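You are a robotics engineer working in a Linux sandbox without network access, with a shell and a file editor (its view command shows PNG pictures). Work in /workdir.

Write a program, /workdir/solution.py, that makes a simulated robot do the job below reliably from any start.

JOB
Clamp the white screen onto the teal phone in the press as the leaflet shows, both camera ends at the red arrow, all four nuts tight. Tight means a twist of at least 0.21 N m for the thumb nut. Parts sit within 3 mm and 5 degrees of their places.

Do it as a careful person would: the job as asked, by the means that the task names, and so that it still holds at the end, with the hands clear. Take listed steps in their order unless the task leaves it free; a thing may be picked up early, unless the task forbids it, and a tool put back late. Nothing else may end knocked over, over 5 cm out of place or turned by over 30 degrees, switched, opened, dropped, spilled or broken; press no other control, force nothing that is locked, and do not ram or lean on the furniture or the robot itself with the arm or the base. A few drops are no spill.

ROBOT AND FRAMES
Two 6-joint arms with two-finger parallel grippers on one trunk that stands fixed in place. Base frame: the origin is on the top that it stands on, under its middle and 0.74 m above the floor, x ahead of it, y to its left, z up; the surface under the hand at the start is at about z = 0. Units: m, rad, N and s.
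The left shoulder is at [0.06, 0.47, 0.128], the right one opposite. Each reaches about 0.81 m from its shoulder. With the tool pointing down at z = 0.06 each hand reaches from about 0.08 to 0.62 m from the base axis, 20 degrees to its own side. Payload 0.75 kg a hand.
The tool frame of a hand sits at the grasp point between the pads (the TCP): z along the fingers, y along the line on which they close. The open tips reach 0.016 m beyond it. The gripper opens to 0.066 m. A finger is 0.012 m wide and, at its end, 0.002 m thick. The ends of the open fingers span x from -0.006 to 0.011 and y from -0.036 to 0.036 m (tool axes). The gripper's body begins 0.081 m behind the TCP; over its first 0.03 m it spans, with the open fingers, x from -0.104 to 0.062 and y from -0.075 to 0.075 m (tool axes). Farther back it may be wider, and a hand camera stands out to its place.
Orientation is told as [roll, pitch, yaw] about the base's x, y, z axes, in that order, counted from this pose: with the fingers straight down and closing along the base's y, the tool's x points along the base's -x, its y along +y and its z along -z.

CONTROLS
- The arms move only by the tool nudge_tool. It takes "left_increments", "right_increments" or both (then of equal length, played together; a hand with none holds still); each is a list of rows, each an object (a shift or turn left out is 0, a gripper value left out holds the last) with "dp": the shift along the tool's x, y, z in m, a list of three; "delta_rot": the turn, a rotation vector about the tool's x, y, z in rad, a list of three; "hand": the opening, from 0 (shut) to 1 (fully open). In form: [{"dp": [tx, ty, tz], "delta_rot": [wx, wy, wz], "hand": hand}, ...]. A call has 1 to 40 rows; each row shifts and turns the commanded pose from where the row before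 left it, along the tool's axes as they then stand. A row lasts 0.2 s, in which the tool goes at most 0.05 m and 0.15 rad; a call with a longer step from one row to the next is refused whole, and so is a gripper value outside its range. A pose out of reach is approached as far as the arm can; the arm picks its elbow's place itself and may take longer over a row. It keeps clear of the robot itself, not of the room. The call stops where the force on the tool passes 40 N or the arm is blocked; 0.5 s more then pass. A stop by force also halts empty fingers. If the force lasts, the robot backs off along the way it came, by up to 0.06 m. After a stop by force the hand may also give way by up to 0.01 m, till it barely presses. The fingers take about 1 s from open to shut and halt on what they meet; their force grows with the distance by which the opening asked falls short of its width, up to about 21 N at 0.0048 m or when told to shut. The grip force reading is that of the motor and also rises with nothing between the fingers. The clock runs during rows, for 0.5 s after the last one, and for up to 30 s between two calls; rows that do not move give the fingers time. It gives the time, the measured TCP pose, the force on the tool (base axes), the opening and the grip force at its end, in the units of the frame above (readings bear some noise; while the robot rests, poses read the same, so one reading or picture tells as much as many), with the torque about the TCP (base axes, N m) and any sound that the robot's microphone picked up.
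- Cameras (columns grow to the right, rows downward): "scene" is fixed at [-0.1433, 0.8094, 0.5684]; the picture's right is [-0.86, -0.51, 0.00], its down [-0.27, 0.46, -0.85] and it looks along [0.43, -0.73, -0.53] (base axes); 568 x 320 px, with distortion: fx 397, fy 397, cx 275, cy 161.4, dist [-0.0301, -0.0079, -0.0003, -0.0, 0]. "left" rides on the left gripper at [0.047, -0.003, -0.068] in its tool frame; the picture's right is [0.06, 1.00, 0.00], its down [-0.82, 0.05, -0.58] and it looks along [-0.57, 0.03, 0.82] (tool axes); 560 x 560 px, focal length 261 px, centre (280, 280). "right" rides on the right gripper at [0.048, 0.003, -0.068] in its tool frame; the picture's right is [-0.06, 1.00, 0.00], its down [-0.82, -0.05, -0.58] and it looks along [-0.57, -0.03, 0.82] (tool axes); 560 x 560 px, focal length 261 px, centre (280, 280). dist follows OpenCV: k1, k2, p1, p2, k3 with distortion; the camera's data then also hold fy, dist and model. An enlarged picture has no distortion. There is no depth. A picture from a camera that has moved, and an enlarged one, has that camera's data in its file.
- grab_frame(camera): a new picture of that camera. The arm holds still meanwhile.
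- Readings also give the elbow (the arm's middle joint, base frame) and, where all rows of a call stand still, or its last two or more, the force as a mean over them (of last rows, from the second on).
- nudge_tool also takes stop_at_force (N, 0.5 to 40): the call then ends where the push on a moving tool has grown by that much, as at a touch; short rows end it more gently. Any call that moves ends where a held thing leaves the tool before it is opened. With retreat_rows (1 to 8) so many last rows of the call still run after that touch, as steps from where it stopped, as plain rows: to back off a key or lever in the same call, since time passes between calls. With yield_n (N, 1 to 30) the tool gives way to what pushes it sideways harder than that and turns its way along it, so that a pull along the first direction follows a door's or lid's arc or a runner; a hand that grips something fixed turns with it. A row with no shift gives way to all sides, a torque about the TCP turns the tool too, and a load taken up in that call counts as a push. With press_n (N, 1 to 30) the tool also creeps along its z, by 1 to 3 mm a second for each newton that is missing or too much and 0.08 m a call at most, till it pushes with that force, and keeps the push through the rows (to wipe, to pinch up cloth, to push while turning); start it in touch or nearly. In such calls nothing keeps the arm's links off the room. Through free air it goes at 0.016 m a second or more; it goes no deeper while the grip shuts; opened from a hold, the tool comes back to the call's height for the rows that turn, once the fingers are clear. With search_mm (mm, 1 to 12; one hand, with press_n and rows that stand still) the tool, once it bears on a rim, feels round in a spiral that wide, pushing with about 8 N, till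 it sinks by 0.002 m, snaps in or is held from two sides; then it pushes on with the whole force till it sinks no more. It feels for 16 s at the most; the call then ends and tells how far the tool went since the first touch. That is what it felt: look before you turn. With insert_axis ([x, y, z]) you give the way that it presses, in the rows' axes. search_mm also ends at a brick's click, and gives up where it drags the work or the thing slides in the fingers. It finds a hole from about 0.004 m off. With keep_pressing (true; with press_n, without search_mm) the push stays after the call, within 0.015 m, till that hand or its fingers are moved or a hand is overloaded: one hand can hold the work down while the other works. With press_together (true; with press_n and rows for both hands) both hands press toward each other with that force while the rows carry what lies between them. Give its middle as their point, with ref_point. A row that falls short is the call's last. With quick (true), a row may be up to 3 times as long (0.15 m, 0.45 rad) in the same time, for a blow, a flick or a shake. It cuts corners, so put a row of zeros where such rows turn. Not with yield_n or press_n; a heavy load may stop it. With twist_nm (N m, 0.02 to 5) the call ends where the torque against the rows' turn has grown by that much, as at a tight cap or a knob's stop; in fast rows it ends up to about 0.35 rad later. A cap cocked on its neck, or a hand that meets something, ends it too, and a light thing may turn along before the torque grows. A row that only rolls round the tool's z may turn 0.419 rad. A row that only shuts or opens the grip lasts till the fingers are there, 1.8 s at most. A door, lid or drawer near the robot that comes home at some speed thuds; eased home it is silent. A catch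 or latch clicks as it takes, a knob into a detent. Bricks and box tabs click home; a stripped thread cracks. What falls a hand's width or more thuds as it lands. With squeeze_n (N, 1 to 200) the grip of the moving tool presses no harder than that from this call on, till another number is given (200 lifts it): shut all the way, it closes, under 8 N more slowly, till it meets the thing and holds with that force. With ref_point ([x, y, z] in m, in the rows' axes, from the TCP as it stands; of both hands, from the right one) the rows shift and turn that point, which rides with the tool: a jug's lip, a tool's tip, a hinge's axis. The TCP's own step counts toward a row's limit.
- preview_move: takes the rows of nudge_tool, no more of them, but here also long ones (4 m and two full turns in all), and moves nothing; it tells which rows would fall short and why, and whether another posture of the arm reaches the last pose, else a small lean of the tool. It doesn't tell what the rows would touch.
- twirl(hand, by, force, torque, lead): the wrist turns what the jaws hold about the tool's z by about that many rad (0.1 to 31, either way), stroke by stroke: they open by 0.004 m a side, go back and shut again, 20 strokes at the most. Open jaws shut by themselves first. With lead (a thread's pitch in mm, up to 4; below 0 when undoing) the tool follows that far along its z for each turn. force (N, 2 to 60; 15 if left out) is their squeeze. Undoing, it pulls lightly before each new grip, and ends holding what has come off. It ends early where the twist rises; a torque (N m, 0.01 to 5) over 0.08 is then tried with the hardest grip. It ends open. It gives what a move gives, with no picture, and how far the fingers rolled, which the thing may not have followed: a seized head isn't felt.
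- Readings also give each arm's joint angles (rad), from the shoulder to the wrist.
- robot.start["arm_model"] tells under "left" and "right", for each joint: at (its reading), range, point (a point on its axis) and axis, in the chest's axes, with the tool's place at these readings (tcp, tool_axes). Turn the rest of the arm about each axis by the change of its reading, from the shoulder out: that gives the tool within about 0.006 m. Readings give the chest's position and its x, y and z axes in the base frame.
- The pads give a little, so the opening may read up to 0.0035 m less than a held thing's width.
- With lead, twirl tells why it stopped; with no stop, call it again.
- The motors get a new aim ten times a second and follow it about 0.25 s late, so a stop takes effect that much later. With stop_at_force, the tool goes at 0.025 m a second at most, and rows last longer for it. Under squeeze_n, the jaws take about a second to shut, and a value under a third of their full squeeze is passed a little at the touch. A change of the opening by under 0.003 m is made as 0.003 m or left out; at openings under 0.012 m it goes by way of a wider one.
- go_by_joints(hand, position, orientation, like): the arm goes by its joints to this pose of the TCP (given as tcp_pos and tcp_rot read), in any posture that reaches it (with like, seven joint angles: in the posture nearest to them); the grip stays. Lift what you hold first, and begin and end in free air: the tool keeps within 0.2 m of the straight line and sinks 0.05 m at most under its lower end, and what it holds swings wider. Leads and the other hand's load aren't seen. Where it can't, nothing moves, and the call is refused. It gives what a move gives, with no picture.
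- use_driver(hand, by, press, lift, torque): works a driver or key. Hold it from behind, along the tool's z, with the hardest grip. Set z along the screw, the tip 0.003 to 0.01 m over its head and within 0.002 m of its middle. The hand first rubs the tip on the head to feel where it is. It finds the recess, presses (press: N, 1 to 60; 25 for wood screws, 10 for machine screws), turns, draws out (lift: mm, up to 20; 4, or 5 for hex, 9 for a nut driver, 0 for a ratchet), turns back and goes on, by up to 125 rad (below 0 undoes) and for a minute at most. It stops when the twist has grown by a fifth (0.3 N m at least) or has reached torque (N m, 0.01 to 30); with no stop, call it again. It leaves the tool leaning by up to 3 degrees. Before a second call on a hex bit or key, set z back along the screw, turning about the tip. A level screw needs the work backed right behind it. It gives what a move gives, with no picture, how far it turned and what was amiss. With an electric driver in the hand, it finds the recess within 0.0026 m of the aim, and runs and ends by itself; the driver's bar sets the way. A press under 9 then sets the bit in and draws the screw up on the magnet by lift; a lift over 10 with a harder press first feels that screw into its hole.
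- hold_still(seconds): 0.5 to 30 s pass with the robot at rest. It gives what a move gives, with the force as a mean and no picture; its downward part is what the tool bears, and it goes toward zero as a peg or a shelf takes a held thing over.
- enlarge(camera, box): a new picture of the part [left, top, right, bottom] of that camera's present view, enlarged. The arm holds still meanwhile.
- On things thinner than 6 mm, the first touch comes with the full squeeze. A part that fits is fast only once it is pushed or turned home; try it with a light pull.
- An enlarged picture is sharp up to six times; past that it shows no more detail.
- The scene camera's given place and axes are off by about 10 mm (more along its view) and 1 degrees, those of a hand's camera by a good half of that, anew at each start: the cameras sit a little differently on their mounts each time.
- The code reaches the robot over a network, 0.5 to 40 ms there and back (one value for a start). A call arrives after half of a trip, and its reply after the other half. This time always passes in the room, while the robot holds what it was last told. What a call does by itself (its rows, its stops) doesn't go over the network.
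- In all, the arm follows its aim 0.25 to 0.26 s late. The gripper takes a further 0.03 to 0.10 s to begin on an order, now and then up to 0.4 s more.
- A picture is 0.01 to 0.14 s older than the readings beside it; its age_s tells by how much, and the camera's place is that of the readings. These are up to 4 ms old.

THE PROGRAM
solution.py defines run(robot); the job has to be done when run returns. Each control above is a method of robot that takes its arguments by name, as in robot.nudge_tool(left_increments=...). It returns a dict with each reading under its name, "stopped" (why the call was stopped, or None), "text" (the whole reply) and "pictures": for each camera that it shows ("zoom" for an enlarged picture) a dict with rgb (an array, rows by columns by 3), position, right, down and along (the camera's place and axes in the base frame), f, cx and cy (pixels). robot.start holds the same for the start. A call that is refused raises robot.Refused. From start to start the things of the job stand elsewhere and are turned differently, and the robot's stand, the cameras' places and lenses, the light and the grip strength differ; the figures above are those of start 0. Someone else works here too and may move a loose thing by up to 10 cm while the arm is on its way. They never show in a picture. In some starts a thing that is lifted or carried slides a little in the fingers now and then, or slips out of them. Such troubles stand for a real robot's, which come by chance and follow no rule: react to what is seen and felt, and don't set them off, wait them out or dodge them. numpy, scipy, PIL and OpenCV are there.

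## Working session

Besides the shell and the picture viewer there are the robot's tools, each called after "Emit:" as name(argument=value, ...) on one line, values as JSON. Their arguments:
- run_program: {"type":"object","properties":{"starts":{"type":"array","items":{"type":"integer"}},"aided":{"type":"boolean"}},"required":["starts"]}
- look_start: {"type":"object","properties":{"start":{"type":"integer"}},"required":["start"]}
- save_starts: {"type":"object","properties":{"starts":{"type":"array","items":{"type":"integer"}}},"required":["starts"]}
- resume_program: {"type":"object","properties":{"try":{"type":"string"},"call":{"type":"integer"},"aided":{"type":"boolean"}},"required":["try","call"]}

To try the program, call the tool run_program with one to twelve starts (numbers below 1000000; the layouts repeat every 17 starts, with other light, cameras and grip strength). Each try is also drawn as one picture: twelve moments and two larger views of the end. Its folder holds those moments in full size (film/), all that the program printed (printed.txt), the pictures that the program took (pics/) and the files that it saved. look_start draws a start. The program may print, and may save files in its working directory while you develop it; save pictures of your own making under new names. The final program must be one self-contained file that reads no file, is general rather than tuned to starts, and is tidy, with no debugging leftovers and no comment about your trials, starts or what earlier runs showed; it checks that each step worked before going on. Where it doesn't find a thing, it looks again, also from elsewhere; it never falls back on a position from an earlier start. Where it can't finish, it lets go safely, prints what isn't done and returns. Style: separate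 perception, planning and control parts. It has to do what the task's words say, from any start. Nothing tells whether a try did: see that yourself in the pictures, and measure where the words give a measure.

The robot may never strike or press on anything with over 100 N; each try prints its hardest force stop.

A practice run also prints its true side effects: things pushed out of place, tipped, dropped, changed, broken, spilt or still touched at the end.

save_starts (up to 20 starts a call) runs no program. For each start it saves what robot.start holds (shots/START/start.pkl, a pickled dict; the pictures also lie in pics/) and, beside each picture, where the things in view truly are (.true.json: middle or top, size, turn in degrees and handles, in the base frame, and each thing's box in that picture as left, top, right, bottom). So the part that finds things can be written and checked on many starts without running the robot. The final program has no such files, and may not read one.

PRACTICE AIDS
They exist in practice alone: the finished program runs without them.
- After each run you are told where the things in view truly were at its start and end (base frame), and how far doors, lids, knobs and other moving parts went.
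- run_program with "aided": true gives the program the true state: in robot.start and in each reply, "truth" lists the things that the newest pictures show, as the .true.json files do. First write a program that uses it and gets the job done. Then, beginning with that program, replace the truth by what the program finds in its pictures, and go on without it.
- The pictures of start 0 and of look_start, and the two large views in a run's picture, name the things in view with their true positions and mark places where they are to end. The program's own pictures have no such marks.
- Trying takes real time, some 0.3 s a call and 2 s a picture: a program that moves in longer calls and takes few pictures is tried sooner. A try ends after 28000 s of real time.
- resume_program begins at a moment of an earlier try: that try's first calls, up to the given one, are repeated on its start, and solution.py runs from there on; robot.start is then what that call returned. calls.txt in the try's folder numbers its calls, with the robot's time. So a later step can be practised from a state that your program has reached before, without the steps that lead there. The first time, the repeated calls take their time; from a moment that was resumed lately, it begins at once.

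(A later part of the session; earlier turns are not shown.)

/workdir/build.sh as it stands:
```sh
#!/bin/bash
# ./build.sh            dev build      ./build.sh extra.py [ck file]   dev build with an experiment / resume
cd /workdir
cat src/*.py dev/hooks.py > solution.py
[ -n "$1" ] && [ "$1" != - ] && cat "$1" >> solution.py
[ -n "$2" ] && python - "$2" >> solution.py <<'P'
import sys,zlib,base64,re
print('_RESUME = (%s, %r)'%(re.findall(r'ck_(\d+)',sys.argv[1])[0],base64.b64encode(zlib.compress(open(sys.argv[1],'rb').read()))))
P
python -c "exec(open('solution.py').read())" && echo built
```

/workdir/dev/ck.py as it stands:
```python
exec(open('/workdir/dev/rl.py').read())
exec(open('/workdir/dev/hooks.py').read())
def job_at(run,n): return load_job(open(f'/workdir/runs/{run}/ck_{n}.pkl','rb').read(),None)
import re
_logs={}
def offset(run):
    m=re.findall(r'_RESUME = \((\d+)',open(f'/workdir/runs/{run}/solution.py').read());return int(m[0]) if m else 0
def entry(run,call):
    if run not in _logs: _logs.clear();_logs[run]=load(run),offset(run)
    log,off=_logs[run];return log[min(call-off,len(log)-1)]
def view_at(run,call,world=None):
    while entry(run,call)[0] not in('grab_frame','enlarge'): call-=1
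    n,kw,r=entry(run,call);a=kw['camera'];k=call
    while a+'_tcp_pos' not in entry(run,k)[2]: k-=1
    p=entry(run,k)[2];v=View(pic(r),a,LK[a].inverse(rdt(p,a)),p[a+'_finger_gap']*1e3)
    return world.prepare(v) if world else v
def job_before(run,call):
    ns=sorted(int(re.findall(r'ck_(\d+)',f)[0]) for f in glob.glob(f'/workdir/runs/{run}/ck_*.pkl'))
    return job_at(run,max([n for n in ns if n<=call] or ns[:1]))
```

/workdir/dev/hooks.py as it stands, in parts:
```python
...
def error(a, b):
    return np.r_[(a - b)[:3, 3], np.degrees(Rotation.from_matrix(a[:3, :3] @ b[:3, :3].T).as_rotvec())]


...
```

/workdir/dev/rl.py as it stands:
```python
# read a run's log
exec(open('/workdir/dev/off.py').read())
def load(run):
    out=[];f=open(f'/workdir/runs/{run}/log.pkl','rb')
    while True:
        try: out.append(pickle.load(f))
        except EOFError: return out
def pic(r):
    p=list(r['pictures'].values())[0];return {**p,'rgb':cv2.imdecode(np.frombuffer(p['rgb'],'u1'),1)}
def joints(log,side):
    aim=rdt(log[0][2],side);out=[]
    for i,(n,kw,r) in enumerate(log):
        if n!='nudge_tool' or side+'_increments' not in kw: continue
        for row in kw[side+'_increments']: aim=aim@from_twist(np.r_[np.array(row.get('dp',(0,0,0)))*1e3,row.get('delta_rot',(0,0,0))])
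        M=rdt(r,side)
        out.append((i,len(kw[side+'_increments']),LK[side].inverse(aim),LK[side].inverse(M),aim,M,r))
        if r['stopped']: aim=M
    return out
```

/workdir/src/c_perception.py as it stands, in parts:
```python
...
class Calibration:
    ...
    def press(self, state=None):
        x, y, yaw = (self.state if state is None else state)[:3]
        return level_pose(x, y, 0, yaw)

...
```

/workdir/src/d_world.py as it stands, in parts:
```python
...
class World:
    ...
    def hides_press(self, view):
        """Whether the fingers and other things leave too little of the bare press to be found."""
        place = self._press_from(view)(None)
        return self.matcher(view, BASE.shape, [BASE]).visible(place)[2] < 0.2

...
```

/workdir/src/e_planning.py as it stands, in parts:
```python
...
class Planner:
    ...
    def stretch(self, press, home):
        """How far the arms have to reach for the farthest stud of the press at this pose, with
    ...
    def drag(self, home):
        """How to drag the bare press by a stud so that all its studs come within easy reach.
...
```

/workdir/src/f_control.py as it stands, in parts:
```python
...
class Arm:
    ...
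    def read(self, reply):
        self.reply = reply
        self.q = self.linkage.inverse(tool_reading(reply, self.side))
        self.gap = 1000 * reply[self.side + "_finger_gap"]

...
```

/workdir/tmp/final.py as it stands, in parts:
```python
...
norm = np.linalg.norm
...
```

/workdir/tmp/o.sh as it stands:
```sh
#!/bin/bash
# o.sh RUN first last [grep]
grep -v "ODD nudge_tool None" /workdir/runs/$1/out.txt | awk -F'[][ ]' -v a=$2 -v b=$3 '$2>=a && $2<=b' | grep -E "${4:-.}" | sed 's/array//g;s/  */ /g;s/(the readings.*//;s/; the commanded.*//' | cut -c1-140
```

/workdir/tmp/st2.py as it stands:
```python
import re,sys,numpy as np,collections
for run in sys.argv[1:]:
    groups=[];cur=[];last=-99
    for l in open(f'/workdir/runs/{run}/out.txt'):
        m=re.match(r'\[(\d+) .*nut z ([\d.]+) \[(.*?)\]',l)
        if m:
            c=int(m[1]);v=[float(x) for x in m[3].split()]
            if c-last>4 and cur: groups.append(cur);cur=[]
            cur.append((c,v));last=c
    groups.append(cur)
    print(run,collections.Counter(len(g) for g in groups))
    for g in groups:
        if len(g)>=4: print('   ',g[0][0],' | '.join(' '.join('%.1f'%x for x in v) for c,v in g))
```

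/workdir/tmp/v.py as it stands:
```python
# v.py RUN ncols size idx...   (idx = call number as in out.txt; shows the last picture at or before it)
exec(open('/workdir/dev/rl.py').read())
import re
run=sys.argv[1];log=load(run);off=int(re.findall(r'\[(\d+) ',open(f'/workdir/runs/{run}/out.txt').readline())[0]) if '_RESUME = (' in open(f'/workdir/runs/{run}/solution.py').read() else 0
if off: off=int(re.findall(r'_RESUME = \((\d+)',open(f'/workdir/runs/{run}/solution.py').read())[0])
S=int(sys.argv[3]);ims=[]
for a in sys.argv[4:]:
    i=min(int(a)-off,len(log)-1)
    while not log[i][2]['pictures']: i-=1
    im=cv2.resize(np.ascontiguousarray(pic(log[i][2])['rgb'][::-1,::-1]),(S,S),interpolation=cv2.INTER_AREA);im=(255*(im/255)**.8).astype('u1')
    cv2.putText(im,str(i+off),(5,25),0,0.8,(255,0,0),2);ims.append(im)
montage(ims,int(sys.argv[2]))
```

```bash
cd /workdir && ./build.sh && cat > tmp/s5.py <<'E'
exec(open('/workdir/dev/ck.py').read())
import time
for run in ('039_start33','039_start30','039_start21','038_start46','038_start41'):
    job=job_before(run,0);home=job.calibration.press();t=time.time();p=job.planner.drag(home)
    print(run,job.planner.stretch(home,home),p and (p[0],len(p[2]),job.planner.stretch(p[2][-1],home),error(p[2][-1],home)),time.time()-t)
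job=job_before('039_start19',461)
for c in (461,498,688,428,719):
    print(c,job.world.hides_press(view_at('039_start19',c,job.world)))
E
python tmp/s5.py; head -20 dev/off.py; ls runs | sed 's/.*start//' | sort -n | uniq | tr '\n' ' '
```

```text
built
039_start33 682.6887516880936 ('left', 13, np.float64(572.4077505257883), array([-40.43,  -6.54,   0.  ,   0.  ,   0.  ,   8.62])) 0.4801979064941406
039_start30 638.752615059759 ('left', 9, np.float64(560.8979231067733), array([-21.95,  11.14,   0.  ,   0.  ,   0.  ,   7.05])) 0.7097597122192383
039_start21 613.2251433600609 ('right', 11, np.float64(544.6282637791589), array([-9.19, 34.28,  0.  ,  0.  ,  0.  ,  6.36])) 0.6224451065063477
038_start46 679.5250775226757 ('left', 15, np.float64(546.2581368335755), array([-30.47, -27.74,   0.  ,   0.  ,   0.  , -13.05])) 0.7882153987884521
038_start41 575.0136714802188 ('right', 7, np.float64(545.9963916920864), array([-12.97,  16.04,   0.  ,   0.  ,   0.  ,   4.23])) 0.6832141876220703
461 True
498 True
688 True
428 False
719 False
# offline helpers
import pickle,sys,glob
from PIL import Image
for f in sorted(glob.glob('/workdir/src/*.py')): exec(compile(open(f).read(),f,'exec'))
np.set_printoptions(precision=2,suppress=True,linewidth=170)
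LK={'left':Linkage((60,470,128)),'right':Linkage((60,-470,128))}
def rdt(r,a): return pose(np.array(r[a+'_tcp_pos'])*1e3,Rotation.from_euler('xyz',r[a+'_tcp_rot']).as_matrix()@FINGERS_DOWN)
def campose(p):
    u,_,v=np.linalg.svd(np.c_[p['right'],p['down'],p['along']]);return pose(np.array(p['position'])*1e3,u@v)
def mkview(l): a=l['arm'];return View(l['pic'],a,LK[a].inverse(rdt(l['r'],a)),l['r'][a+'_finger_gap']*1e3)
PAL=np.array([(128,0,128),(190,170,120),(255,255,255),(70,90,120),(0,0,0),(0,0,255),(0,220,255),(0,130,110),(255,0,0),(255,220,0),(60,60,60)],np.uint8)
def draw(v,items,S=1,labels=False,screens=()):
    im=cv2.resize(PAL[v.labels] if labels else v.rgb,None,fx=S,fy=S,interpolation=cv2.INTER_CUBIC)
    for sh,T in items:
        e,p,_=Matcher(v,sh,screens).visible(T)
        for pts,c in((e[:,:3],(0,255,0)),(sh.patches[p],(255,0,255))):
            for u in v.project(transform(T,pts)): cv2.circle(im,tuple((((u+.5)*S-.5)*8).astype(int)),7,c,-1,cv2.LINE_AA,3)
    return np.ascontiguousarray(im[::-1,::-1])
def montage(ims,nc,path='/workdir/tmp/a.png',size=None):
    ims=[cv2.resize(i,(size,size),interpolation=cv2.INTER_AREA) if size else i for i in ims]
0 1 2 3 4 5 6 7 8 9 10 11 12 13 14 15 16 17 18 19 20 21 22 24 27 29 30 32 33 34 39 41 44 46 49 100 101 102 103 104 105 106 107 
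```

```bash
cd /workdir && cp -r src src_040 && python dev/final.py tmp/final_check.py; ./build.sh
```

```text
2796 lines; over 100: 0 ; over 105: 0
built
```

Emit:
run_program(starts=[23,25,26,28,31,50], aided=true)

```text
start 23: the program ran to its end; ended at 1724 s after 1287 calls; force stops 0; side effects: none; picture: runs/040_start23/film.png
truly, at the start (base frame, m): press base middle [0.365, -0.03, 0.028], turned -90.0 degrees; silicone pad middle [0.244, 0.199, 0.013], turned -79.0 degrees; teal phone body middle [0.217, 0.347, 0.014], turned -79.0 degrees; screen bezel middle [0.331, 0.216, 0.012], turned -79.0 degrees; white touch screen middle [0.303, 0.363, 0.012], turned -79.0 degrees; yellow cushion middle [0.417, 0.232, 0.014], turned -79.0 degrees; corner block middle [0.369, -0.178, 0.012], turned -174.0 degrees; spacer sleeve middle [0.231, -0.034, 0.011], turned -8.0 degrees; corner block middle [0.397, -0.31, 0.012], turned 63.0 degrees; spacer sleeve middle [0.217, -0.261, 0.011], turned -137.0 degrees; corner block middle [0.269, -0.276, 0.012], turned -28.0 degrees; spacer sleeve middle [0.109, -0.189, 0.011], turned -20.0 degrees; corner block middle [0.415, -0.382, 0.012], turned -171.0 degrees; spacer sleeve middle [0.149, -0.119, 0.011], turned 13.0 degrees; pressure plate middle [0.589, -0.363, 0.02], turned 163.0 degrees; thumb nut middle [0.467, -0.201, 0.008], turned 62.0 degrees
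truly, at the end (base frame, m): press base middle [0.364, -0.03, 0.028], turned -90.0 degrees; spacer sleeve middle [0.41, -0.116, 0.029], turned -23.0 degrees; pressure plate middle [0.365, -0.029, 0.059], turned -90.0 degrees; thumb nut middle [0.319, 0.056, 0.057], turned 82.0 degrees; thumb nut middle [0.318, -0.116, 0.057], turned 87.0 degrees; thumb nut middle [0.41, -0.116, 0.057], turned 10.0 degrees; thumb nut middle [0.411, 0.056, 0.057], turned 90.0 degrees; phone parts rest middle [0.313, 0.289, 0.006], turned -79.0 degrees
Trying again: the silicone pad is not in its seat.
Trying again: as the silicone pad is held, the fingers do not fit into the press.
Trying again: stopped in row 7 (left hand): the held thing left the tool; the commanded pose is now the measured one.
Trying again: stopped in row 7 (right hand): the held thing left the tool; the commanded pose is now the measured one.

start 25: the program ran to its end; ended at 1620 s after 1200 calls; force stops 0; side effects: none; picture: runs/040_start25/film.png
truly, at the start (base frame, m): press base middle [0.339, 0.08, 0.028], turned -96.0 degrees; silicone pad middle [0.278, 0.292, 0.013], turned -83.0 degrees; teal phone body middle [0.26, 0.441, 0.014], turned -83.0 degrees; screen bezel middle [0.365, 0.303, 0.012], turned -83.0 degrees; white touch screen middle [0.347, 0.452, 0.012], turned -83.0 degrees; yellow cushion middle [0.452, 0.313, 0.014], turned -83.0 degrees; corner block middle [0.337, -0.116, 0.012], turned 29.0 degrees; spacer sleeve middle [0.502, -0.029, 0.011], turned 82.0 degrees; corner block middle [0.208, -0.283, 0.012], turned -66.0 degrees; spacer sleeve middle [0.461, -0.02, 0.011], turned 125.0 degrees; corner block middle [0.159, 0.128, 0.012], turned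 -164.0 degrees; corner block middle [0.191, 0.012, 0.012], turned -45.0 degrees; spacer sleeve middle [0.456, -0.346, 0.011], turned 85.0 degrees; pressure plate middle [0.461, -0.181, 0.02], turned -87.0 degrees; thumb nut middle [0.235, -0.072, 0.008], turned 6.0 degrees; thumb nut middle [0.476, 0.042, 0.008], turned 151.0 degrees
truly, at the end (base frame, m): press base middle [0.339, 0.08, 0.028], turned -96.0 degrees; spacer sleeve middle [0.394, 0.16, 0.029], turned 74.0 degrees; spacer sleeve middle [0.375, -0.011, 0.029], turned 152.0 degrees; spacer sleeve middle [0.302, 0.171, 0.029], turned 1.0 degrees; pressure plate middle [0.339, 0.081, 0.059], turned -97.0 degrees; thumb nut middle [0.375, -0.01, 0.057], turned 2.0 degrees; thumb nut middle [0.302, 0.171, 0.057], turned -180.0 degrees; thumb nut middle [0.284, 0.0, 0.057], turned 141.0 degrees; thumb nut middle [0.394, 0.16, 0.057], turned 28.0 degrees; phone parts rest middle [0.352, 0.377, 0.006], turned -83.0 degrees

start 26: the program ran to its end; ended at 1498 s after 1158 calls; force stops 0; side effects: none; picture: runs/040_start26/film.png
truly, at the start (base frame, m): press base middle [0.236, -0.051, 0.028], turned -83.0 degrees; silicone pad middle [0.254, 0.173, 0.013], turned -67.0 degrees; teal phone body middle [0.196, 0.312, 0.014], turned -67.0 degrees; screen bezel middle [0.335, 0.207, 0.012], turned -67.0 degrees; white touch screen middle [0.277, 0.346, 0.012], turned -67.0 degrees; yellow cushion middle [0.416, 0.242, 0.014], turned -67.0 degrees; corner block middle [0.187, -0.478, 0.012], turned -65.0 degrees; spacer sleeve middle [0.084, -0.143, 0.011], turned -140.0 degrees; corner block middle [0.307, -0.241, 0.012], turned -64.0 degrees; spacer sleeve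 middle [0.169, -0.259, 0.011], turned -45.0 degrees; corner block middle [0.351, -0.048, 0.012], turned -64.0 degrees; spacer sleeve middle [0.488, -0.138, 0.011], turned -130.0 degrees; corner block middle [0.293, -0.289, 0.012], turned -143.0 degrees; spacer sleeve middle [0.271, -0.455, 0.011], turned 175.0 degrees; pressure plate middle [0.47, -0.29, 0.02], turned -90.0 degrees; thumb nut middle [0.388, -0.135, 0.008], turned -144.0 degrees
truly, at the end (base frame, m): press base middle [0.235, -0.052, 0.028], turned -83.0 degrees; pressure plate middle [0.235, -0.051, 0.059], turned -83.0 degrees; thumb nut middle [0.179, 0.028, 0.057], turned 176.0 degrees; thumb nut middle [0.27, 0.039, 0.057], turned 57.0 degrees; thumb nut middle [0.291, -0.131, 0.057], turned 135.0 degrees; thumb nut middle [0.199, -0.143, 0.057], turned -141.0 degrees; phone parts rest middle [0.303, 0.275, 0.006], turned -67.0 degrees

start 28: the program ran to its end; ended at 1682 s after 1262 calls; force stops 0; side effects: none; picture: runs/040_start28/film.png
truly, at the start (base frame, m): press base middle [0.361, -0.032, 0.028], turned 90.0 degrees; silicone pad middle [0.196, 0.254, 0.013], turned -110.0 degrees; teal phone body middle [0.248, 0.395, 0.014], turned -110.0 degrees; screen bezel middle [0.278, 0.224, 0.012], turned -110.0 degrees; white touch screen middle [0.331, 0.364, 0.012], turned -110.0 degrees; yellow cushion middle [0.361, 0.193, 0.014], turned -110.0 degrees; corner block middle [0.372, -0.196, 0.012], turned -124.0 degrees; spacer sleeve middle [0.256, -0.025, 0.011], turned 151.0 degrees; corner block middle [0.227, 0.052, 0.012], turned 159.0 degrees; spacer sleeve middle [0.383, -0.443, 0.011], turned -139.0 degrees; corner block middle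 [0.247, -0.444, 0.012], turned -17.0 degrees; spacer sleeve middle [0.212, -0.294, 0.011], turned -4.0 degrees; corner block middle [0.125, -0.107, 0.012], turned -53.0 degrees; spacer sleeve middle [0.243, -0.092, 0.011], turned 25.0 degrees; pressure plate middle [0.47, -0.29, 0.02], turned -90.0 degrees; thumb nut middle [0.302, -0.217, 0.008], turned 106.0 degrees
truly, at the end (base frame, m): press base middle [0.359, -0.032, 0.028], turned 90.0 degrees; spacer sleeve middle [0.314, 0.055, 0.029], turned 148.0 degrees; pressure plate middle [0.359, -0.031, 0.059], turned -90.0 degrees; thumb nut middle [0.314, 0.054, 0.057], turned 150.0 degrees; thumb nut middle [0.405, -0.118, 0.057], turned -142.0 degrees; thumb nut middle [0.406, 0.054, 0.057], turned 92.0 degrees; thumb nut middle [0.313, -0.118, 0.057], turned 18.0 degrees; phone parts rest middle [0.301, 0.295, 0.006], turned -110.0 degrees
Trying again: stopped in row 5 (left hand): the held thing left the tool; the commanded pose is now the measured one.

start 31: the program ran to its end; ended at 1587 s after 1203 calls; force stops 1, the hardest at 40 N; side effects: none; picture: runs/040_start31/film.png
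truly, at the start (base frame, m): press base middle [0.355, -0.072, 0.028], turned 91.0 degrees; silicone pad middle [0.157, 0.136, 0.013], turned -92.0 degrees; teal phone body middle [0.164, 0.286, 0.014], turned -92.0 degrees; screen bezel middle [0.245, 0.133, 0.012], turned -92.0 degrees; white touch screen middle [0.252, 0.283, 0.012], turned -92.0 degrees; yellow cushion middle [0.333, 0.129, 0.014], turned -92.0 degrees; corner block middle [0.132, -0.082, 0.012], turned -145.0 degrees; spacer sleeve middle [0.412, -0.468, 0.011], turned -165.0 degrees; corner block middle [0.201, -0.098, 0.012], turned -43.0 degrees; spacer sleeve middle [0.21, -0.21, 0.011], turned 35.0 degrees; corner block middle [0.235, 0.001, 0.012], turned -15.0 degrees; spacer sleeve middle [0.593, -0.312, 0.011], turned -65.0 degrees; corner block middle [0.454, -0.511, 0.012], turned 147.0 degrees; spacer sleeve middle [0.12, -0.25, 0.011], turned 136.0 degrees; pressure plate middle [0.47, -0.29, 0.02], turned -90.0 degrees; thumb nut middle [0.325, -0.304, 0.008], turned 91.0 degrees
truly, at the end (base frame, m): press base middle [0.337, -0.066, 0.028], turned 101.0 degrees; pressure plate middle [0.336, -0.067, 0.059], turned -79.0 degrees; thumb nut middle [0.366, 0.027, 0.057], turned -109.0 degrees; thumb nut middle [0.276, 0.01, 0.057], turned -82.0 degrees; thumb nut middle [0.398, -0.142, 0.057], turned 118.0 degrees; thumb nut middle [0.308, -0.159, 0.057], turned 106.0 degrees; phone parts rest middle [0.244, 0.208, 0.006], turned -92.0 degrees
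Trying again: the nut sits askew in the fingers.

start 50: the program ran to its end; ended at 1815 s after 1331 calls; force stops 0; side effects: none; picture: runs/040_start50/film.png
truly, at the start (base frame, m): press base middle [0.398, 0.0, 0.028], turned -2.0 degrees; silicone pad middle [0.252, 0.345, 0.013], turned -98.0 degrees; teal phone body middle [0.273, 0.494, 0.014], turned -98.0 degrees; screen bezel middle [0.339, 0.333, 0.012], turned -98.0 degrees; white touch screen middle [0.36, 0.481, 0.012], turned -98.0 degrees; yellow cushion middle [0.426, 0.32, 0.014], turned -98.0 degrees; corner block middle [0.336, 0.103, 0.012], turned -42.0 degrees; spacer sleeve middle [0.132, -0.268, 0.011], turned 81.0 degrees; corner block middle [0.337, -0.228, 0.012], turned 103.0 degrees; spacer sleeve middle [0.219, 0.207, 0.011], turned 8.0 degrees; corner block middle [0.274, 0.156, 0.012], turned 2.0 degrees; spacer sleeve middle [0.335, -0.145, 0.011], turned 178.0 degrees; corner block middle [0.169, 0.025, 0.012], turned -87.0 degrees; spacer sleeve middle [0.107, -0.126, 0.011], turned -142.0 degrees; pressure plate middle [0.441, -0.25, 0.02], turned -87.0 degrees; thumb nut middle [0.187, 0.088, 0.008], turned 163.0 degrees
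truly, at the end (base frame, m): press base middle [0.356, -0.01, 0.028], turned 7.0 degrees; spacer sleeve middle [0.265, 0.026, 0.029], turned 14.0 degrees; pressure plate middle [0.356, -0.01, 0.059], turned -173.0 degrees; thumb nut middle [0.265, 0.026, 0.057], turned -15.0 degrees; thumb nut middle [0.276, -0.066, 0.057], turned 86.0 degrees; thumb nut middle [0.447, -0.045, 0.057], turned -107.0 degrees; thumb nut middle [0.436, 0.046, 0.057], turned -104.0 degrees; phone parts rest middle [0.346, 0.407, 0.006], turned -98.0 degrees
Trying again: the nut is not to be seen on its stud.
Trying again: a nut is missing from its stud.
```

```bash
cd /workdir; cat tmp/verdict.py; python tmp/verdict.py 040_start23 040_start25 040_start26 040_start28 040_start31 040_start50; grep -n "TROUBLE\|ODD" runs/040_start*/out.txt | grep -v "sank\|nudge_tool None" | cut -c1-190; python tmp/st2.py 040_start23 040_start25 040_start26 040_start28 040_start31 040_start50
```

```text
# verdict.py RUN...: last truth of all job parts relative to the press
exec(open('/workdir/dev/rl.py').read())
import sys
for run in sys.argv[1:]:
    log=load(run);best=None
    for i,(n,kw,r) in enumerate(log):
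        T=r.get('truth')
        if T and any('base' in t['name'] for t in T) and any('screen' in t['name'] and 'white' in t['name'] for t in T): best=(i,T)
    i,T=best;b=[t for t in T if 'base' in t['name']][0];P=level_pose(*np.array(b['centre'][:2])*1e3,0,np.radians(b['yaw']))
    out=[]
    for t in T:
        c=transform(inv(P),np.array(t['centre'])*1e3)
        if abs(c[0])<105 and abs(c[1])<65 and 'base' not in t['name']:
            out.append('%s(%.0f,%.0f,%.0f|%d,%d)'%(t['name'].split()[-1][:5],*c,(t['yaw']-b['yaw']+180)%360-180,t['tilt']))
    print(run,i,'of',len(log),' '.join(out))
040_start23 1287 of 1288 pad(0,1,20|0,0) body(0,1,25|0,0) bezel(0,1,29|-180,0) scree(0,0,31|0,0) cushi(0,0,36|-1,0) block(58,-26,24|-90,0) sleev(-86,-46,29|83,0) block(-59,-25,24|-180,0) sleev(86,-46,29|-48,0) block(-58,26,24|90,0) sleev(86,46,29|67,0) block(59,25,24|0,0) sleev(-86,46,29|126,0) plate(-1,1,59|0,0) nut(-86,-45,57|172,0)
040_start25 1200 of 1201 pad(0,0,20|0,0) body(-1,-1,25|-1,0) bezel(0,0,29|0,0) scree(0,-1,31|0,0) cushi(1,0,36|0,0) block(58,-26,24|-90,0) sleev(-85,46,29|170,0) sleev(87,45,29|-112,0) block(-59,-25,24|-180,0) block(-58,26,24|90,0) sleev(85,-46,29|-144,0) plate(-1,-0,59|-1,0) nut(86,45,57|98,0) nut(-87,-46,57|-84,0) nut(85,-46,57|-123,0)
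040_start26 1158 of 1159 pad(0,0,20|0,0) body(-0,-1,25|0,0) bezel(0,0,29|0,0) scree(-0,-1,31|0,0) cushi(0,0,36|0,0) block(-59,-26,24|-180,0) sleev(86,46,29|18,0) block(-59,25,24|90,0) sleev(86,-47,29|34,0) block(58,-26,24|-90,0) sleev(-86,46,29|-8,0) block(58,25,24|0,0) sleev(-86,-46,29|-22,0) plate(-1,0,59|0,0) nut(-86,-46,57|-101,0)
040_start28 1262 of 1263 pad(0,0,20|-180,0) body(0,0,25|0,0) bezel(0,0,29|-180,0) scree(0,0,31|0,0) cushi(1,-1,36|-180,0) block(-58,25,24|90,0) sleev(87,45,29|58,0) block(59,25,24|0,0) sleev(-87,-46,29|-119,0) block(-59,-25,24|-180,0) sleev(86,-47,29|-95,0) block(59,-26,24|-90,0) sleev(-85,46,29|-64,0) plate(1,0,59|-180,0) nut(86,45,57|60,0)
040_start31 1203 of 1204 pad(-1,0,20|-180,0) body(0,0,25|0,0) bezel(0,0,29|-180,0) scree(0,0,31|0,0) cushi(-1,1,36|-180,0) block(-58,26,24|90,0) sleev(-86,46,29|131,0) block(58,25,24|0,0) sleev(-86,-45,29|-24,0) block(58,-26,24|-90,0) sleev(86,-47,29|176,0) block(-59,-25,24|-180,0) sleev(85,46,29|47,0) plate(-1,1,59|-180,0) nut(86,-46,57|150,0)
040_start50 1331 of 1332 pad(0,0,20|-180,0) body(0,0,25|0,0) bezel(0,0,29|-180,0) scree(0,0,31|0,0) cushi(0,0,36|-180,0) block(58,25,24|0,0) sleev(86,-47,29|22,0) block(58,-25,24|-90,0) sleev(-86,47,29|7,0) block(-58,25,24|90,0) sleev(-87,-46,29|175,0) block(-58,-25,24|-180,0) sleev(86,46,29|-143,0) plate(0,0,59|-180,0) nut(-86,47,57|-22,0)
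runs/040_start23/out.txt:97:[227 320s] TROUBLE the silicone pad is not in its seat
runs/040_start23/out.txt:103:[245 349s] TROUBLE as the silicone pad is held, the fingers do not fit into the press
runs/040_start23/out.txt:124:[288 424s] ODD nudge_tool stopped in row 7 (left hand): the held thing left the tool; the commanded pose is now the measured one []
runs/040_start23/out.txt:125:[288 424s] TROUBLE stopped in row 7 (left hand): the held thing left the tool; the commanded pose is now the measured one
runs/040_start23/out.txt:290:[610 810s] ODD nudge_tool stopped in row 7 (right hand): the held thing left the tool; the commanded pose is now the measured one []
runs/040_start23/out.txt:291:[610 810s] TROUBLE stopped in row 7 (right hand): the held thing left the tool; the commanded pose is now the measured one
runs/040_start28/out.txt:366:[802 1106s] ODD nudge_tool stopped in row 5 (left hand): the held thing left the tool; the commanded pose is now the measured one []
runs/040_start28/out.txt:367:[802 1106s] TROUBLE stopped in row 5 (left hand): the held thing left the tool; the commanded pose is now the measured one
runs/040_start31/out.txt:4:[84 142s] ODD nudge_tool stopped in row 2 (left hand): the force on the tool passed its limit at 40 N (the readings are from after the stop); the commanded pose is
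runs/040_start31/out.txt:262:[557 763s] TROUBLE the nut sits askew in the fingers
runs/040_start50/out.txt:343:[737 1053s] TROUBLE the nut is not to be seen on its stud
runs/040_start50/out.txt:346:[752 1075s] TROUBLE a nut is missing from its stud
runs/040_start50/out.txt:429:[957 1349s] ODD nudge_tool stopped in row 11 (right hand): the held thing left the tool; the commanded pose is now the measured one []
040_start23 Counter({1: 19, 2: 8, 4: 1})
    1093 -1.9 0.1 -3.9 | 2.3 0.7 -0.8 | -0.8 -1.0 2.8 | -1.0 0.4 -1.1
040_start25 Counter({1: 17, 2: 8, 3: 2, 4: 1})
    1142 -2.0 -0.3 3.0 | 2.1 -1.5 0.9 | -1.5 -0.4 -0.5 | -0.7 0.1 -0.6
040_start26 Counter({1: 21, 2: 9, 4: 1, 3: 1})
    837 1.4 0.7 1.6 | 1.6 1.4 1.7 | 1.6 1.6 1.8 | 0.3 1.1 -0.1
040_start28 Counter({1: 14, 4: 8, 2: 7})
    611 2.2 -0.2 0.3 | -1.5 0.2 -1.6 | 2.2 0.8 -0.4 | 0.8 -0.8 -1.3
    687 1.1 -3.0 -1.3 | 2.7 -0.3 1.6 | -1.6 -2.6 -0.6 | 2.0 2.7 1.1
    885 -0.8 -2.1 4.0 | -0.2 -1.7 0.9 | -1.9 -0.7 -1.1 | -0.5 -2.6 2.1
    1022 -1.8 -0.6 -1.8 | -3.2 0.7 -7.6 | -0.6 0.7 3.5 | 0.1 0.6 -0.0
    1048 1.2 -1.6 2.9 | 0.5 -2.8 2.2 | -0.5 -2.4 0.8 | 0.7 -0.8 1.6
    1067 1.0 -2.1 2.6 | -2.0 -1.4 -3.3 | -0.8 -3.0 3.1 | -1.6 -0.6 -2.3
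    1170 -2.4 1.0 -2.1 | 1.6 1.3 -2.4 | 0.4 -0.6 3.2 | -0.4 0.2 -2.3
    1237 -3.1 3.2 -2.0 | -2.5 1.0 -0.1 | -2.5 -0.2 1.2 | -0.2 -1.6 -0.2
040_start31 Counter({1: 19, 2: 5, 4: 4})
    744 1.7 -0.2 1.4 | 2.0 0.7 -1.1 | 0.8 0.1 -1.9 | 1.5 0.6 1.4
    876 1.3 -0.8 -1.3 | 1.1 2.7 1.1 | 0.1 0.1 -1.8 | 1.4 1.4 1.0
    897 0.9 -1.0 -3.5 | 1.9 1.2 2.8 | 1.8 0.5 0.2 | 0.3 0.2 -0.8
    1138 -1.2 -0.2 -2.4 | 0.6 0.8 -1.9 | 1.3 -1.2 0.5 | 0.1 0.8 -2.6
040_start50 Counter({1: 13, 3: 6, 2: 5, 4: 5})
    940 -0.5 -0.3 2.5 | -1.5 0.3 -1.0 | 2.0 3.3 11.8 | -1.9 -0.2 -5.2
    1098 1.1 -1.1 -2.1 | 1.4 -2.1 3.4 | 1.2 -1.6 1.5 | 0.0 -0.6 -0.5
    1153 0.8 -1.3 2.1 | 1.2 -1.9 0.4 | -1.2 0.6 -4.4 | -0.2 -0.8 1.8
    1251 -0.9 -4.1 -1.2 | -1.2 -0.2 -1.8 | -0.2 1.6 0.6 | -0.2 0.8 -1.5
    1282 -0.3 -0.2 -2.8 | -0.9 0.0 -2.7 | -0.2 0.5 2.2 | -1.0 -0.0 -1.7
```

```bash
cd /workdir && bash tmp/o.sh 040_start50 705 800 | grep -v "twist"; echo; bash tmp/o.sh 040_start50 925 1000; echo; bash tmp/o.sh 040_start23 195 300; python tmp/v.py 040_start50 4 380 728 735 737 742 750 752 946 960
```

```text
[708 1015s] hold [-0.88 -0.03 -1.17 -0.11 0.02 0.25] gap 26.9 
[709 1022s] arrived [-2.31 -0.52 -1.71 0.04 0.11 -0.37] bend 1.17
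[711 1023s] hold [-0. -0.02 0.01 0.01 0.03 -0.03] gap 26.9 
[715 1025s] stud [-0.17 -0.45 1.15 -0.01 -0.06 0.07] True
[715 1025s] ready [ 0.23 13.54 23.37 -0.05 0.11 -0.22] [ 0.09 -0.05 17.06]
[723 1035s] above [-1.05 1.17 8.4 0.33 0.15 -0.4 ]
[724 1036s] down [-1.31 -0.65 5.77 -0.12 -0.08 0.33]
[728 1042s] hold [ 6.83 -0.05 -1.62 -0.54 -1.45 5.11] gap 25.0 SLID
[728 1042s] started 7.76 [(([277., 26., 64.]), 38.0, 2, [0.056, 0.072])]
[737 1053s] TROUBLE the nut is not to be seen on its stud
[746 1067s] check press [ 0.01 -0.4 0. 0. 0. -0.18] [(([356., -9., 28.]), 7.0, 0, [0.0, 0.056])]
[752 1075s] check press [-0.19 -0.3 0. 0. 0. 0.09] [(([356., -9., 28.]), 7.0, 0, [0.0, 0.056])]
[752 1075s] TROUBLE a nut is missing from its stud
[758 1081s] search thumb nut [338.7 21.39]
[758 1081s] suspect thumb nut [281. 22. 49.]
[760 1082s] DOUBT thumb nut sup 0.80 col 1.00 seen 1.00
[760 1082s] FOUND sup 0.97 col 1.00 seen 1.00 (([279.24, 21.7 , 48.85]), ([-0.14, -0.01, 0.99]))
[760 1082s] PLAN thumb nut left cost 0.05 tilt 0 seat [266.94 20.95]
[765 1093s] change [ 0.53 -0.13 -0.02] [-0.13 -0.07 0.1 ]
[768 1095s] change [ 0.48 -0.05 -0.06] [-0.22 -0.03 0.1 ]
[770 1098s] take thumb nut at [278.69 21.48 49.83] err [ 0.87 -0.38 -0.48 -0.28 0.08 -0.18]
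[774 1101s] hold [ 0.26 0.03 -0.35 -0.27 -0.03 0.44] gap 26.9 
[775 1106s] arrived [ 1.25 0.95 -1.46 -0.09 -0.22 -0.02] bend 1.19
[777 1107s] hold [ 0.03 0.01 -0.03 -0.04 0.03 -0. ] gap 26.9 
[781 1109s] stud [-0.25 -0.5 1.55 -0.03 0.06 -0.04] True
[781 1109s] ready [ 2.19 15.14 23.95 -0.24 -0.16 0.06] [ 2.44 0.04 18.88]
[783 1112s] above [-0.67 -0.71 11.08 -0.01 0.06 -0.22]
[784 1114s] down [-0.19 -0.84 6.41 -0.27 -0.14 -0.08]
[788 1119s] hold [-0.81 -0.08 1.84 0.53 -0.48 -7.09] gap 25.0 SLID
[788 1119s] started 5.55 [(([265., 26., 62.]), 170.0, 0, [0.055, 0.07])]
[794 1128s] nut z 54.55 [-1.89 0.86 1.3 ] [(([265., 26., 62.]), 170.0, 0, [0.055, 0.07])]
[798 1131s] nut z 54.71 [0.62 0.22 1.33] [(([265., 26., 62.]), 170.0, 0, [0.055, 0.07])]

[925 1311s] nut z 53.62 [-0.34 -0.09 3.03] [(([265., 26., 57.]), -13.0, 0, [0.049, 0.064])]
[929 1314s] nut z 53.55 [-1.14 -0.45 -2.8 ] [(([265., 26., 57.]), -13.0, 0, [0.049, 0.064])]
[933 1317s] nut z 53.51 [-0.52 0.48 0.91] [(([265., 26., 57.]), -13.0, 0, [0.049, 0.064])]
[940 1330s] nut z 52.54 [-0.53 -0.27 2.54] [(([265., 26., 57.]), -13.0, 0, [0.049, 0.064])]
[944 1333s] nut z 52.45 [-1.48 0.34 -1.04] [(([265., 26., 57.]), -13.0, 0, [0.049, 0.064])]
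[948 1336s] nut z 52.61 [ 2.04 3.32 11.82] [(([265., 26., 57.]), -13.0, 0, [0.049, 0.064])]
[952 1340s] nut z 52.78 [-1.91 -0.18 -5.19] [(([265., 26., 57.]), -13.0, 0, [0.049, 0.064])]
[957 1349s] ODD nudge_tool stopped in row 11 (right hand): the held thing left the tool
[961 1354s] nut z 52.26 [ 1.01 1.87 10.98] [(([265., 26., 57.]), -13.0, 0, [0.049, 0.064])]
[965 1358s] nut z 52.11 [ 1.43 1.42 -0.74] [(([265., 26., 57.]), -13.0, 0, [0.049, 0.064])]
[969 1361s] nut z 52.07 [-0.75 -0.34 1.62] [(([265., 26., 57.]), -13.0, 0, [0.049, 0.064])]
[976 1373s] nut z 51.05 [ 0.04 -1.01 0.06] [(([265., 26., 57.]), -13.0, 0, [0.049, 0.064])]
[983 1387s] nut z 49.89 [-0.48 -0.86 -1.69] [(([265., 26., 57.]), -13.0, 0, [0.049, 0.064])]
[990 1396s] nut z 49.73 [-0.15 -0.18 1.07] [(([265., 26., 57.]), -13.0, 0, [0.049, 0.064])]
[993 1399s] twist 0.08 idle 0 q6 -2.351 gap 26.9 [(([265., 26., 57.]), -13.0, 0, [0.049, 0.064])]
[994 1400s] twist 0.09 idle 0 q6 -2.287 gap 26.9 [(([265., 26., 57.]), -13.0, 0, [0.049, 0.064])]
[995 1401s] twist 0.03 idle 0 q6 -2.199 gap 26.9 [(([265., 26., 57.]), -13.0, 0, [0.049, 0.064])]
[996 1402s] twist 0.07 idle 0 q6 -2.064 gap 26.9 [(([265., 26., 57.]), -13.0, 0, [0.049, 0.064])]
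[997 1403s] twist 0.03 idle 0 q6 -1.937 gap 26.9 [(([265., 26., 57.]), -13.0, 0, [0.049, 0.064])]
[998 1404s] twist 0.09 idle 0 q6 -1.808 gap 26.9 [(([265., 26., 57.]), -13.0, 0, [0.049, 0.064])]
[999 1405s] twist 0.06 idle 0 q6 -1.675 gap 26.9 [(([265., 26., 57.]), -13.0, 0, [0.049, 0.064])]
[1000 1406s] twist 0.12 idle 0 q6 -1.544 gap 26.9 [(([265., 26., 57.]), -13.0, 0, [0.049, 0.064])]

[197 289s] change [3.96 1.44 0. ] [ 0. 0. -0.14]
[200 292s] change [1.56 1.52 0.16] [-0. 0. -0.1]
[203 295s] take silicone pad at [241.36 201.26 11.16] err [ 0.73 -0.14 0.13 0.09 -0.17 0.47]
[207 300s] hold [-0.7 0.03 3.25 -0.7 0.32 -0.28] gap 57.3 SLID
[208 304s] arrived [-0.36 0.53 -7.31 0.74 0.07 0.04] bend 0.86
[210 304s] hold [-0.03 -0. -0.06 0.47 0.1 -0.04] gap 57.3 
[212 305s] press [-0.08 -0.53 0.09 0.04 -0.09 -0.02]
[215 308s] press [-0.15 -0.11 0.2 -0. -0.15 0.03]
[217 308s] hold [-0.01 -0.02 -0.07 -0.06 0.01 0. ] gap 57.3 
[217 308s] ready [-1.63 -0.25 22.38 0.54 0.84 -0.08] [ 2.1 0.01 15.53]
[218 310s] above [-0.51 0.2 19.17 0.09 0.19 -0.18]
[219 311s] down [ 0.36 -2.08 8.38 -0.6 -0.3 -0. ]
[222 315s] checkpoint
[224 316s] RESULT silicone pad sup 1.00 col 1.00 seen 0.78 [ 0.49 -1.2 9.85 -9.21 0.24 -0.06]
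[227 320s] RESULT silicone pad sup 0.98 col 1.00 seen 0.94 [ 0.23 -2.83 10.45 -8.32 -2.53 0.12]
[227 320s] TROUBLE the silicone pad is not in its seat
[230 323s] PLAN silicone pad right cost 1.86 tilt 12 seat [362.81 -29.15]
[236 340s] change [ 0.54 0.06 -1.61] [ 2.01 -0.24 0.17]
[239 342s] change [ 0.27 -0.18 -1.29] [ 2.53 -0.32 0.15]
[241 345s] take silicone pad at [363.27 -31.9 26.65] err [ 0.49 -0.46 -2.2 -0.51 0.34 0.09]
[245 349s] hold [-0.8 -0.07 -1.36 0.39 0.17 -0.01] gap 57.3 
[245 349s] TROUBLE as the silicone pad is held, the fingers do not fit into the press
[255 360s] check press [0.3 0.41 0. 0. 0. 0.12] [(([365., -30., 28.]), -90.0, 0, [0.0, 0.056])]
[255 360s] PLAN silicone pad right cost 2.20 tilt 18 seat [363.1 -28.74]
[260 371s] DOUBT silicone pad None
[260 371s] FOUND sup 0.69 col 0.72 seen 0.70 (([354.47, -42.18, 41.63]), ([-0.36, -0.06, 0.93]))
[260 371s] change [ -7.38 9.95 -29.69] [-2.73 13.16 -2.93]
[260 371s] PLAN silicone pad left cost 2.28 tilt 18 seat [363.1 -28.74]
[266 387s] DOUBT silicone pad None
[266 387s] FOUND None None
[266 387s] change [-0. 0. -0.] [ 0. -0. 0.]
[270 397s] search silicone pad [356.39 -37.22]
[270 397s] suspect silicone pad [363.43 -33.04 28. ]
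[272 399s] DOUBT silicone pad sup 1.00 col 1.00 seen 0.82
[272 399s] FOUND sup 1.00 col 1.00 seen 0.82 (([363.54, -28.8 , 17.05]), ([ 0. , -0.01, 1. ]))
[274 400s] RESULT silicone pad sup 1.00 col 1.00 seen 0.81 [ 0.21 -0.15 0.59 0.12 -0.49 0. ]
[274 400s] checkpoint
[274 400s] PLAN phone left cost 1.81 tilt 12 seat [363.21 -28.74]
[278 411s] change [ 1.34 -2.12 0. ] [0. 0. 0.66]
[281 414s] change [ 1.99 -2.09 -1.89] [0. 0. 0.77]
[283 417s] take phone at [214.26 346.81 9.11] err [ 0.2 0.36 0.77 0. -0.22 0.01]
[287 421s] hold [0.62 0.5 4.56 0.11 0.03 0.01] gap 57.8 SLID
[288 424s] ODD nudge_tool stopped in row 7 (left hand): the held thing left the tool
[288 424s] TROUBLE stopped in row 7 (left hand): the held thing left the tool
[293 432s] put down [213.67 345.56 11. ] [-0. 0. 1.] [-0.65 -1.18 -0.38 -0.28 -0.26 -0.06]
[296 436s] PLAN phone left cost 3.21 tilt 12 seat [363.21 -28.74]
[299 441s] NEW phone [277.23 293.12 11. ]
```

View /workdir/tmp/a.png

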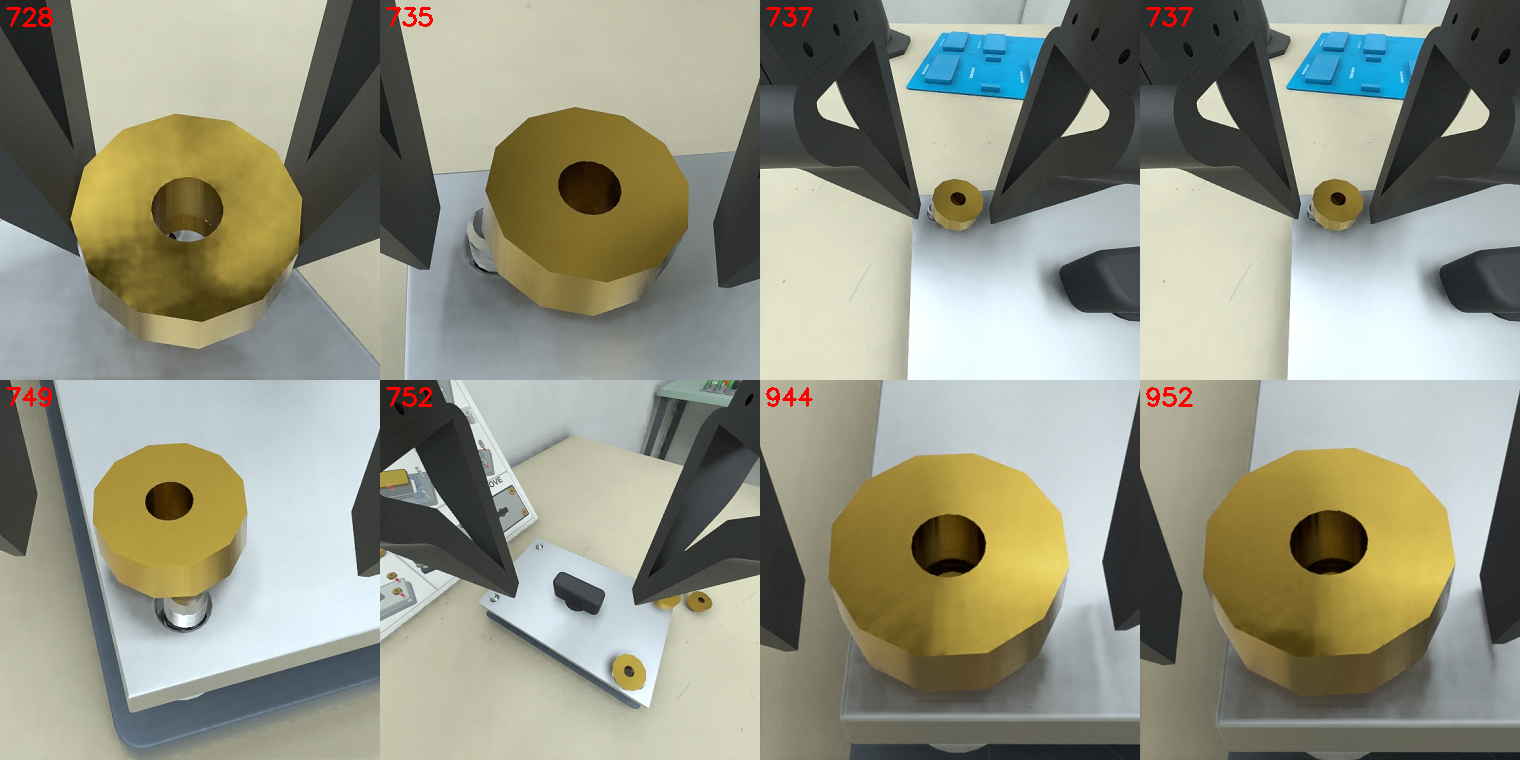

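```bash
cd /workdir && grep -n "footed" src/*.py; grep -h "started" runs/039_start*/out.txt runs/040_start*/out.txt runs/038_start*/out.txt | awk '{print $4}' | sort -n | tr '\n' ' '; grep -n "def bottom" -A4 src/b_things.py; cat > tmp/q3.py <<'E'
exec(open('/workdir/dev/ck.py').read())
import os
vals=[]
for run in sorted(os.listdir('runs')):
    if run[:3] not in('039','040'): continue
    lines=open(f'runs/{run}/out.txt').read().split('\n')
    for k,l in enumerate(lines):
        if '] started' in l:
            h=[x for x in lines[k-3:k] if '] hold' in x][-1]
            v=[float(x) for x in re.findall(r'hold \[(.*?)\]',h)[0].split()]
            vals.append((round(norm(v[:2]),1),run,l.split()[0],l.split()[3]))
print(sorted(vals)[-12:])
E
python tmp/q3.py
```

```text
src/e_planning.py:94:def footed(kind, place):
src/e_planning.py:230:            tool = footed(kind, place) @ grasp
src/e_planning.py:414:            if self.descent_cost(side, footed(kind, goal) @ inv(part.hold), rise_over(kind, goal),
src/g_job.py:229:            room = self.planner.clearance(footed(kind, part.place) @ plan.grasp, opening, [part])
src/g_job.py:331:        tool = footed(part.kind, self.calibration.press() @ seat) @ inv(part.hold)
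4.67 5.04 5.3 5.3 5.31 5.45 5.55 5.55 5.57 5.58 5.59 5.61 5.62 5.62 5.63 5.64 5.65 5.65 5.65 5.66 5.67 5.67 5.68 5.69 5.7 5.71 5.71 5.72 5.72 5.74 5.75 5.76 5.77 5.79 5.79 5.81 5.81 5.82 5.83 5.83 5.84 5.85 5.85 5.87 5.87 5.87 5.87 5.87 5.88 5.88 5.89 5.9 5.9 5.91 5.92 5.92 5.92 5.95 5.97 5.98 5.98 6.0 6.0 6.0 6.0 6.01 6.03 6.09 6.11 6.15 6.17 6.23 7.76 11.05 11.56 385:    def bottom(self, place):
386-        return transform(place, self.shape.corners)[:, 2].min()
387-
388-    def set_at(self, point, rotation):
389-        """The pose with this rotation in which the thing stands on a point of a level surface."""
[(np.float64(0.8), '039_start33', '[741', '5.67'), (np.float64(0.8), '040_start31', '[703', '5.59'), (np.float64(0.8), '040_start50', '[788', '5.55'), (np.float64(0.9), '039_start18', '[547', '5.88'), (np.float64(1.0), '039_start21', '[660', '5.85'), (np.float64(1.1), '040_start26', '[824', '5.87'), (np.float64(1.2), '039_start21', '[1088', '5.63'), (np.float64(1.2), '040_start26', '[947', '5.62'), (np.float64(1.3), '040_start31', '[998', '5.89'), (np.float64(1.5), '039_start21', '[924', '5.58'), (np.float64(1.8), '040_start31', '[556', '11.05'), (np.float64(6.8), '040_start50', '[728', '7.76')]
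```

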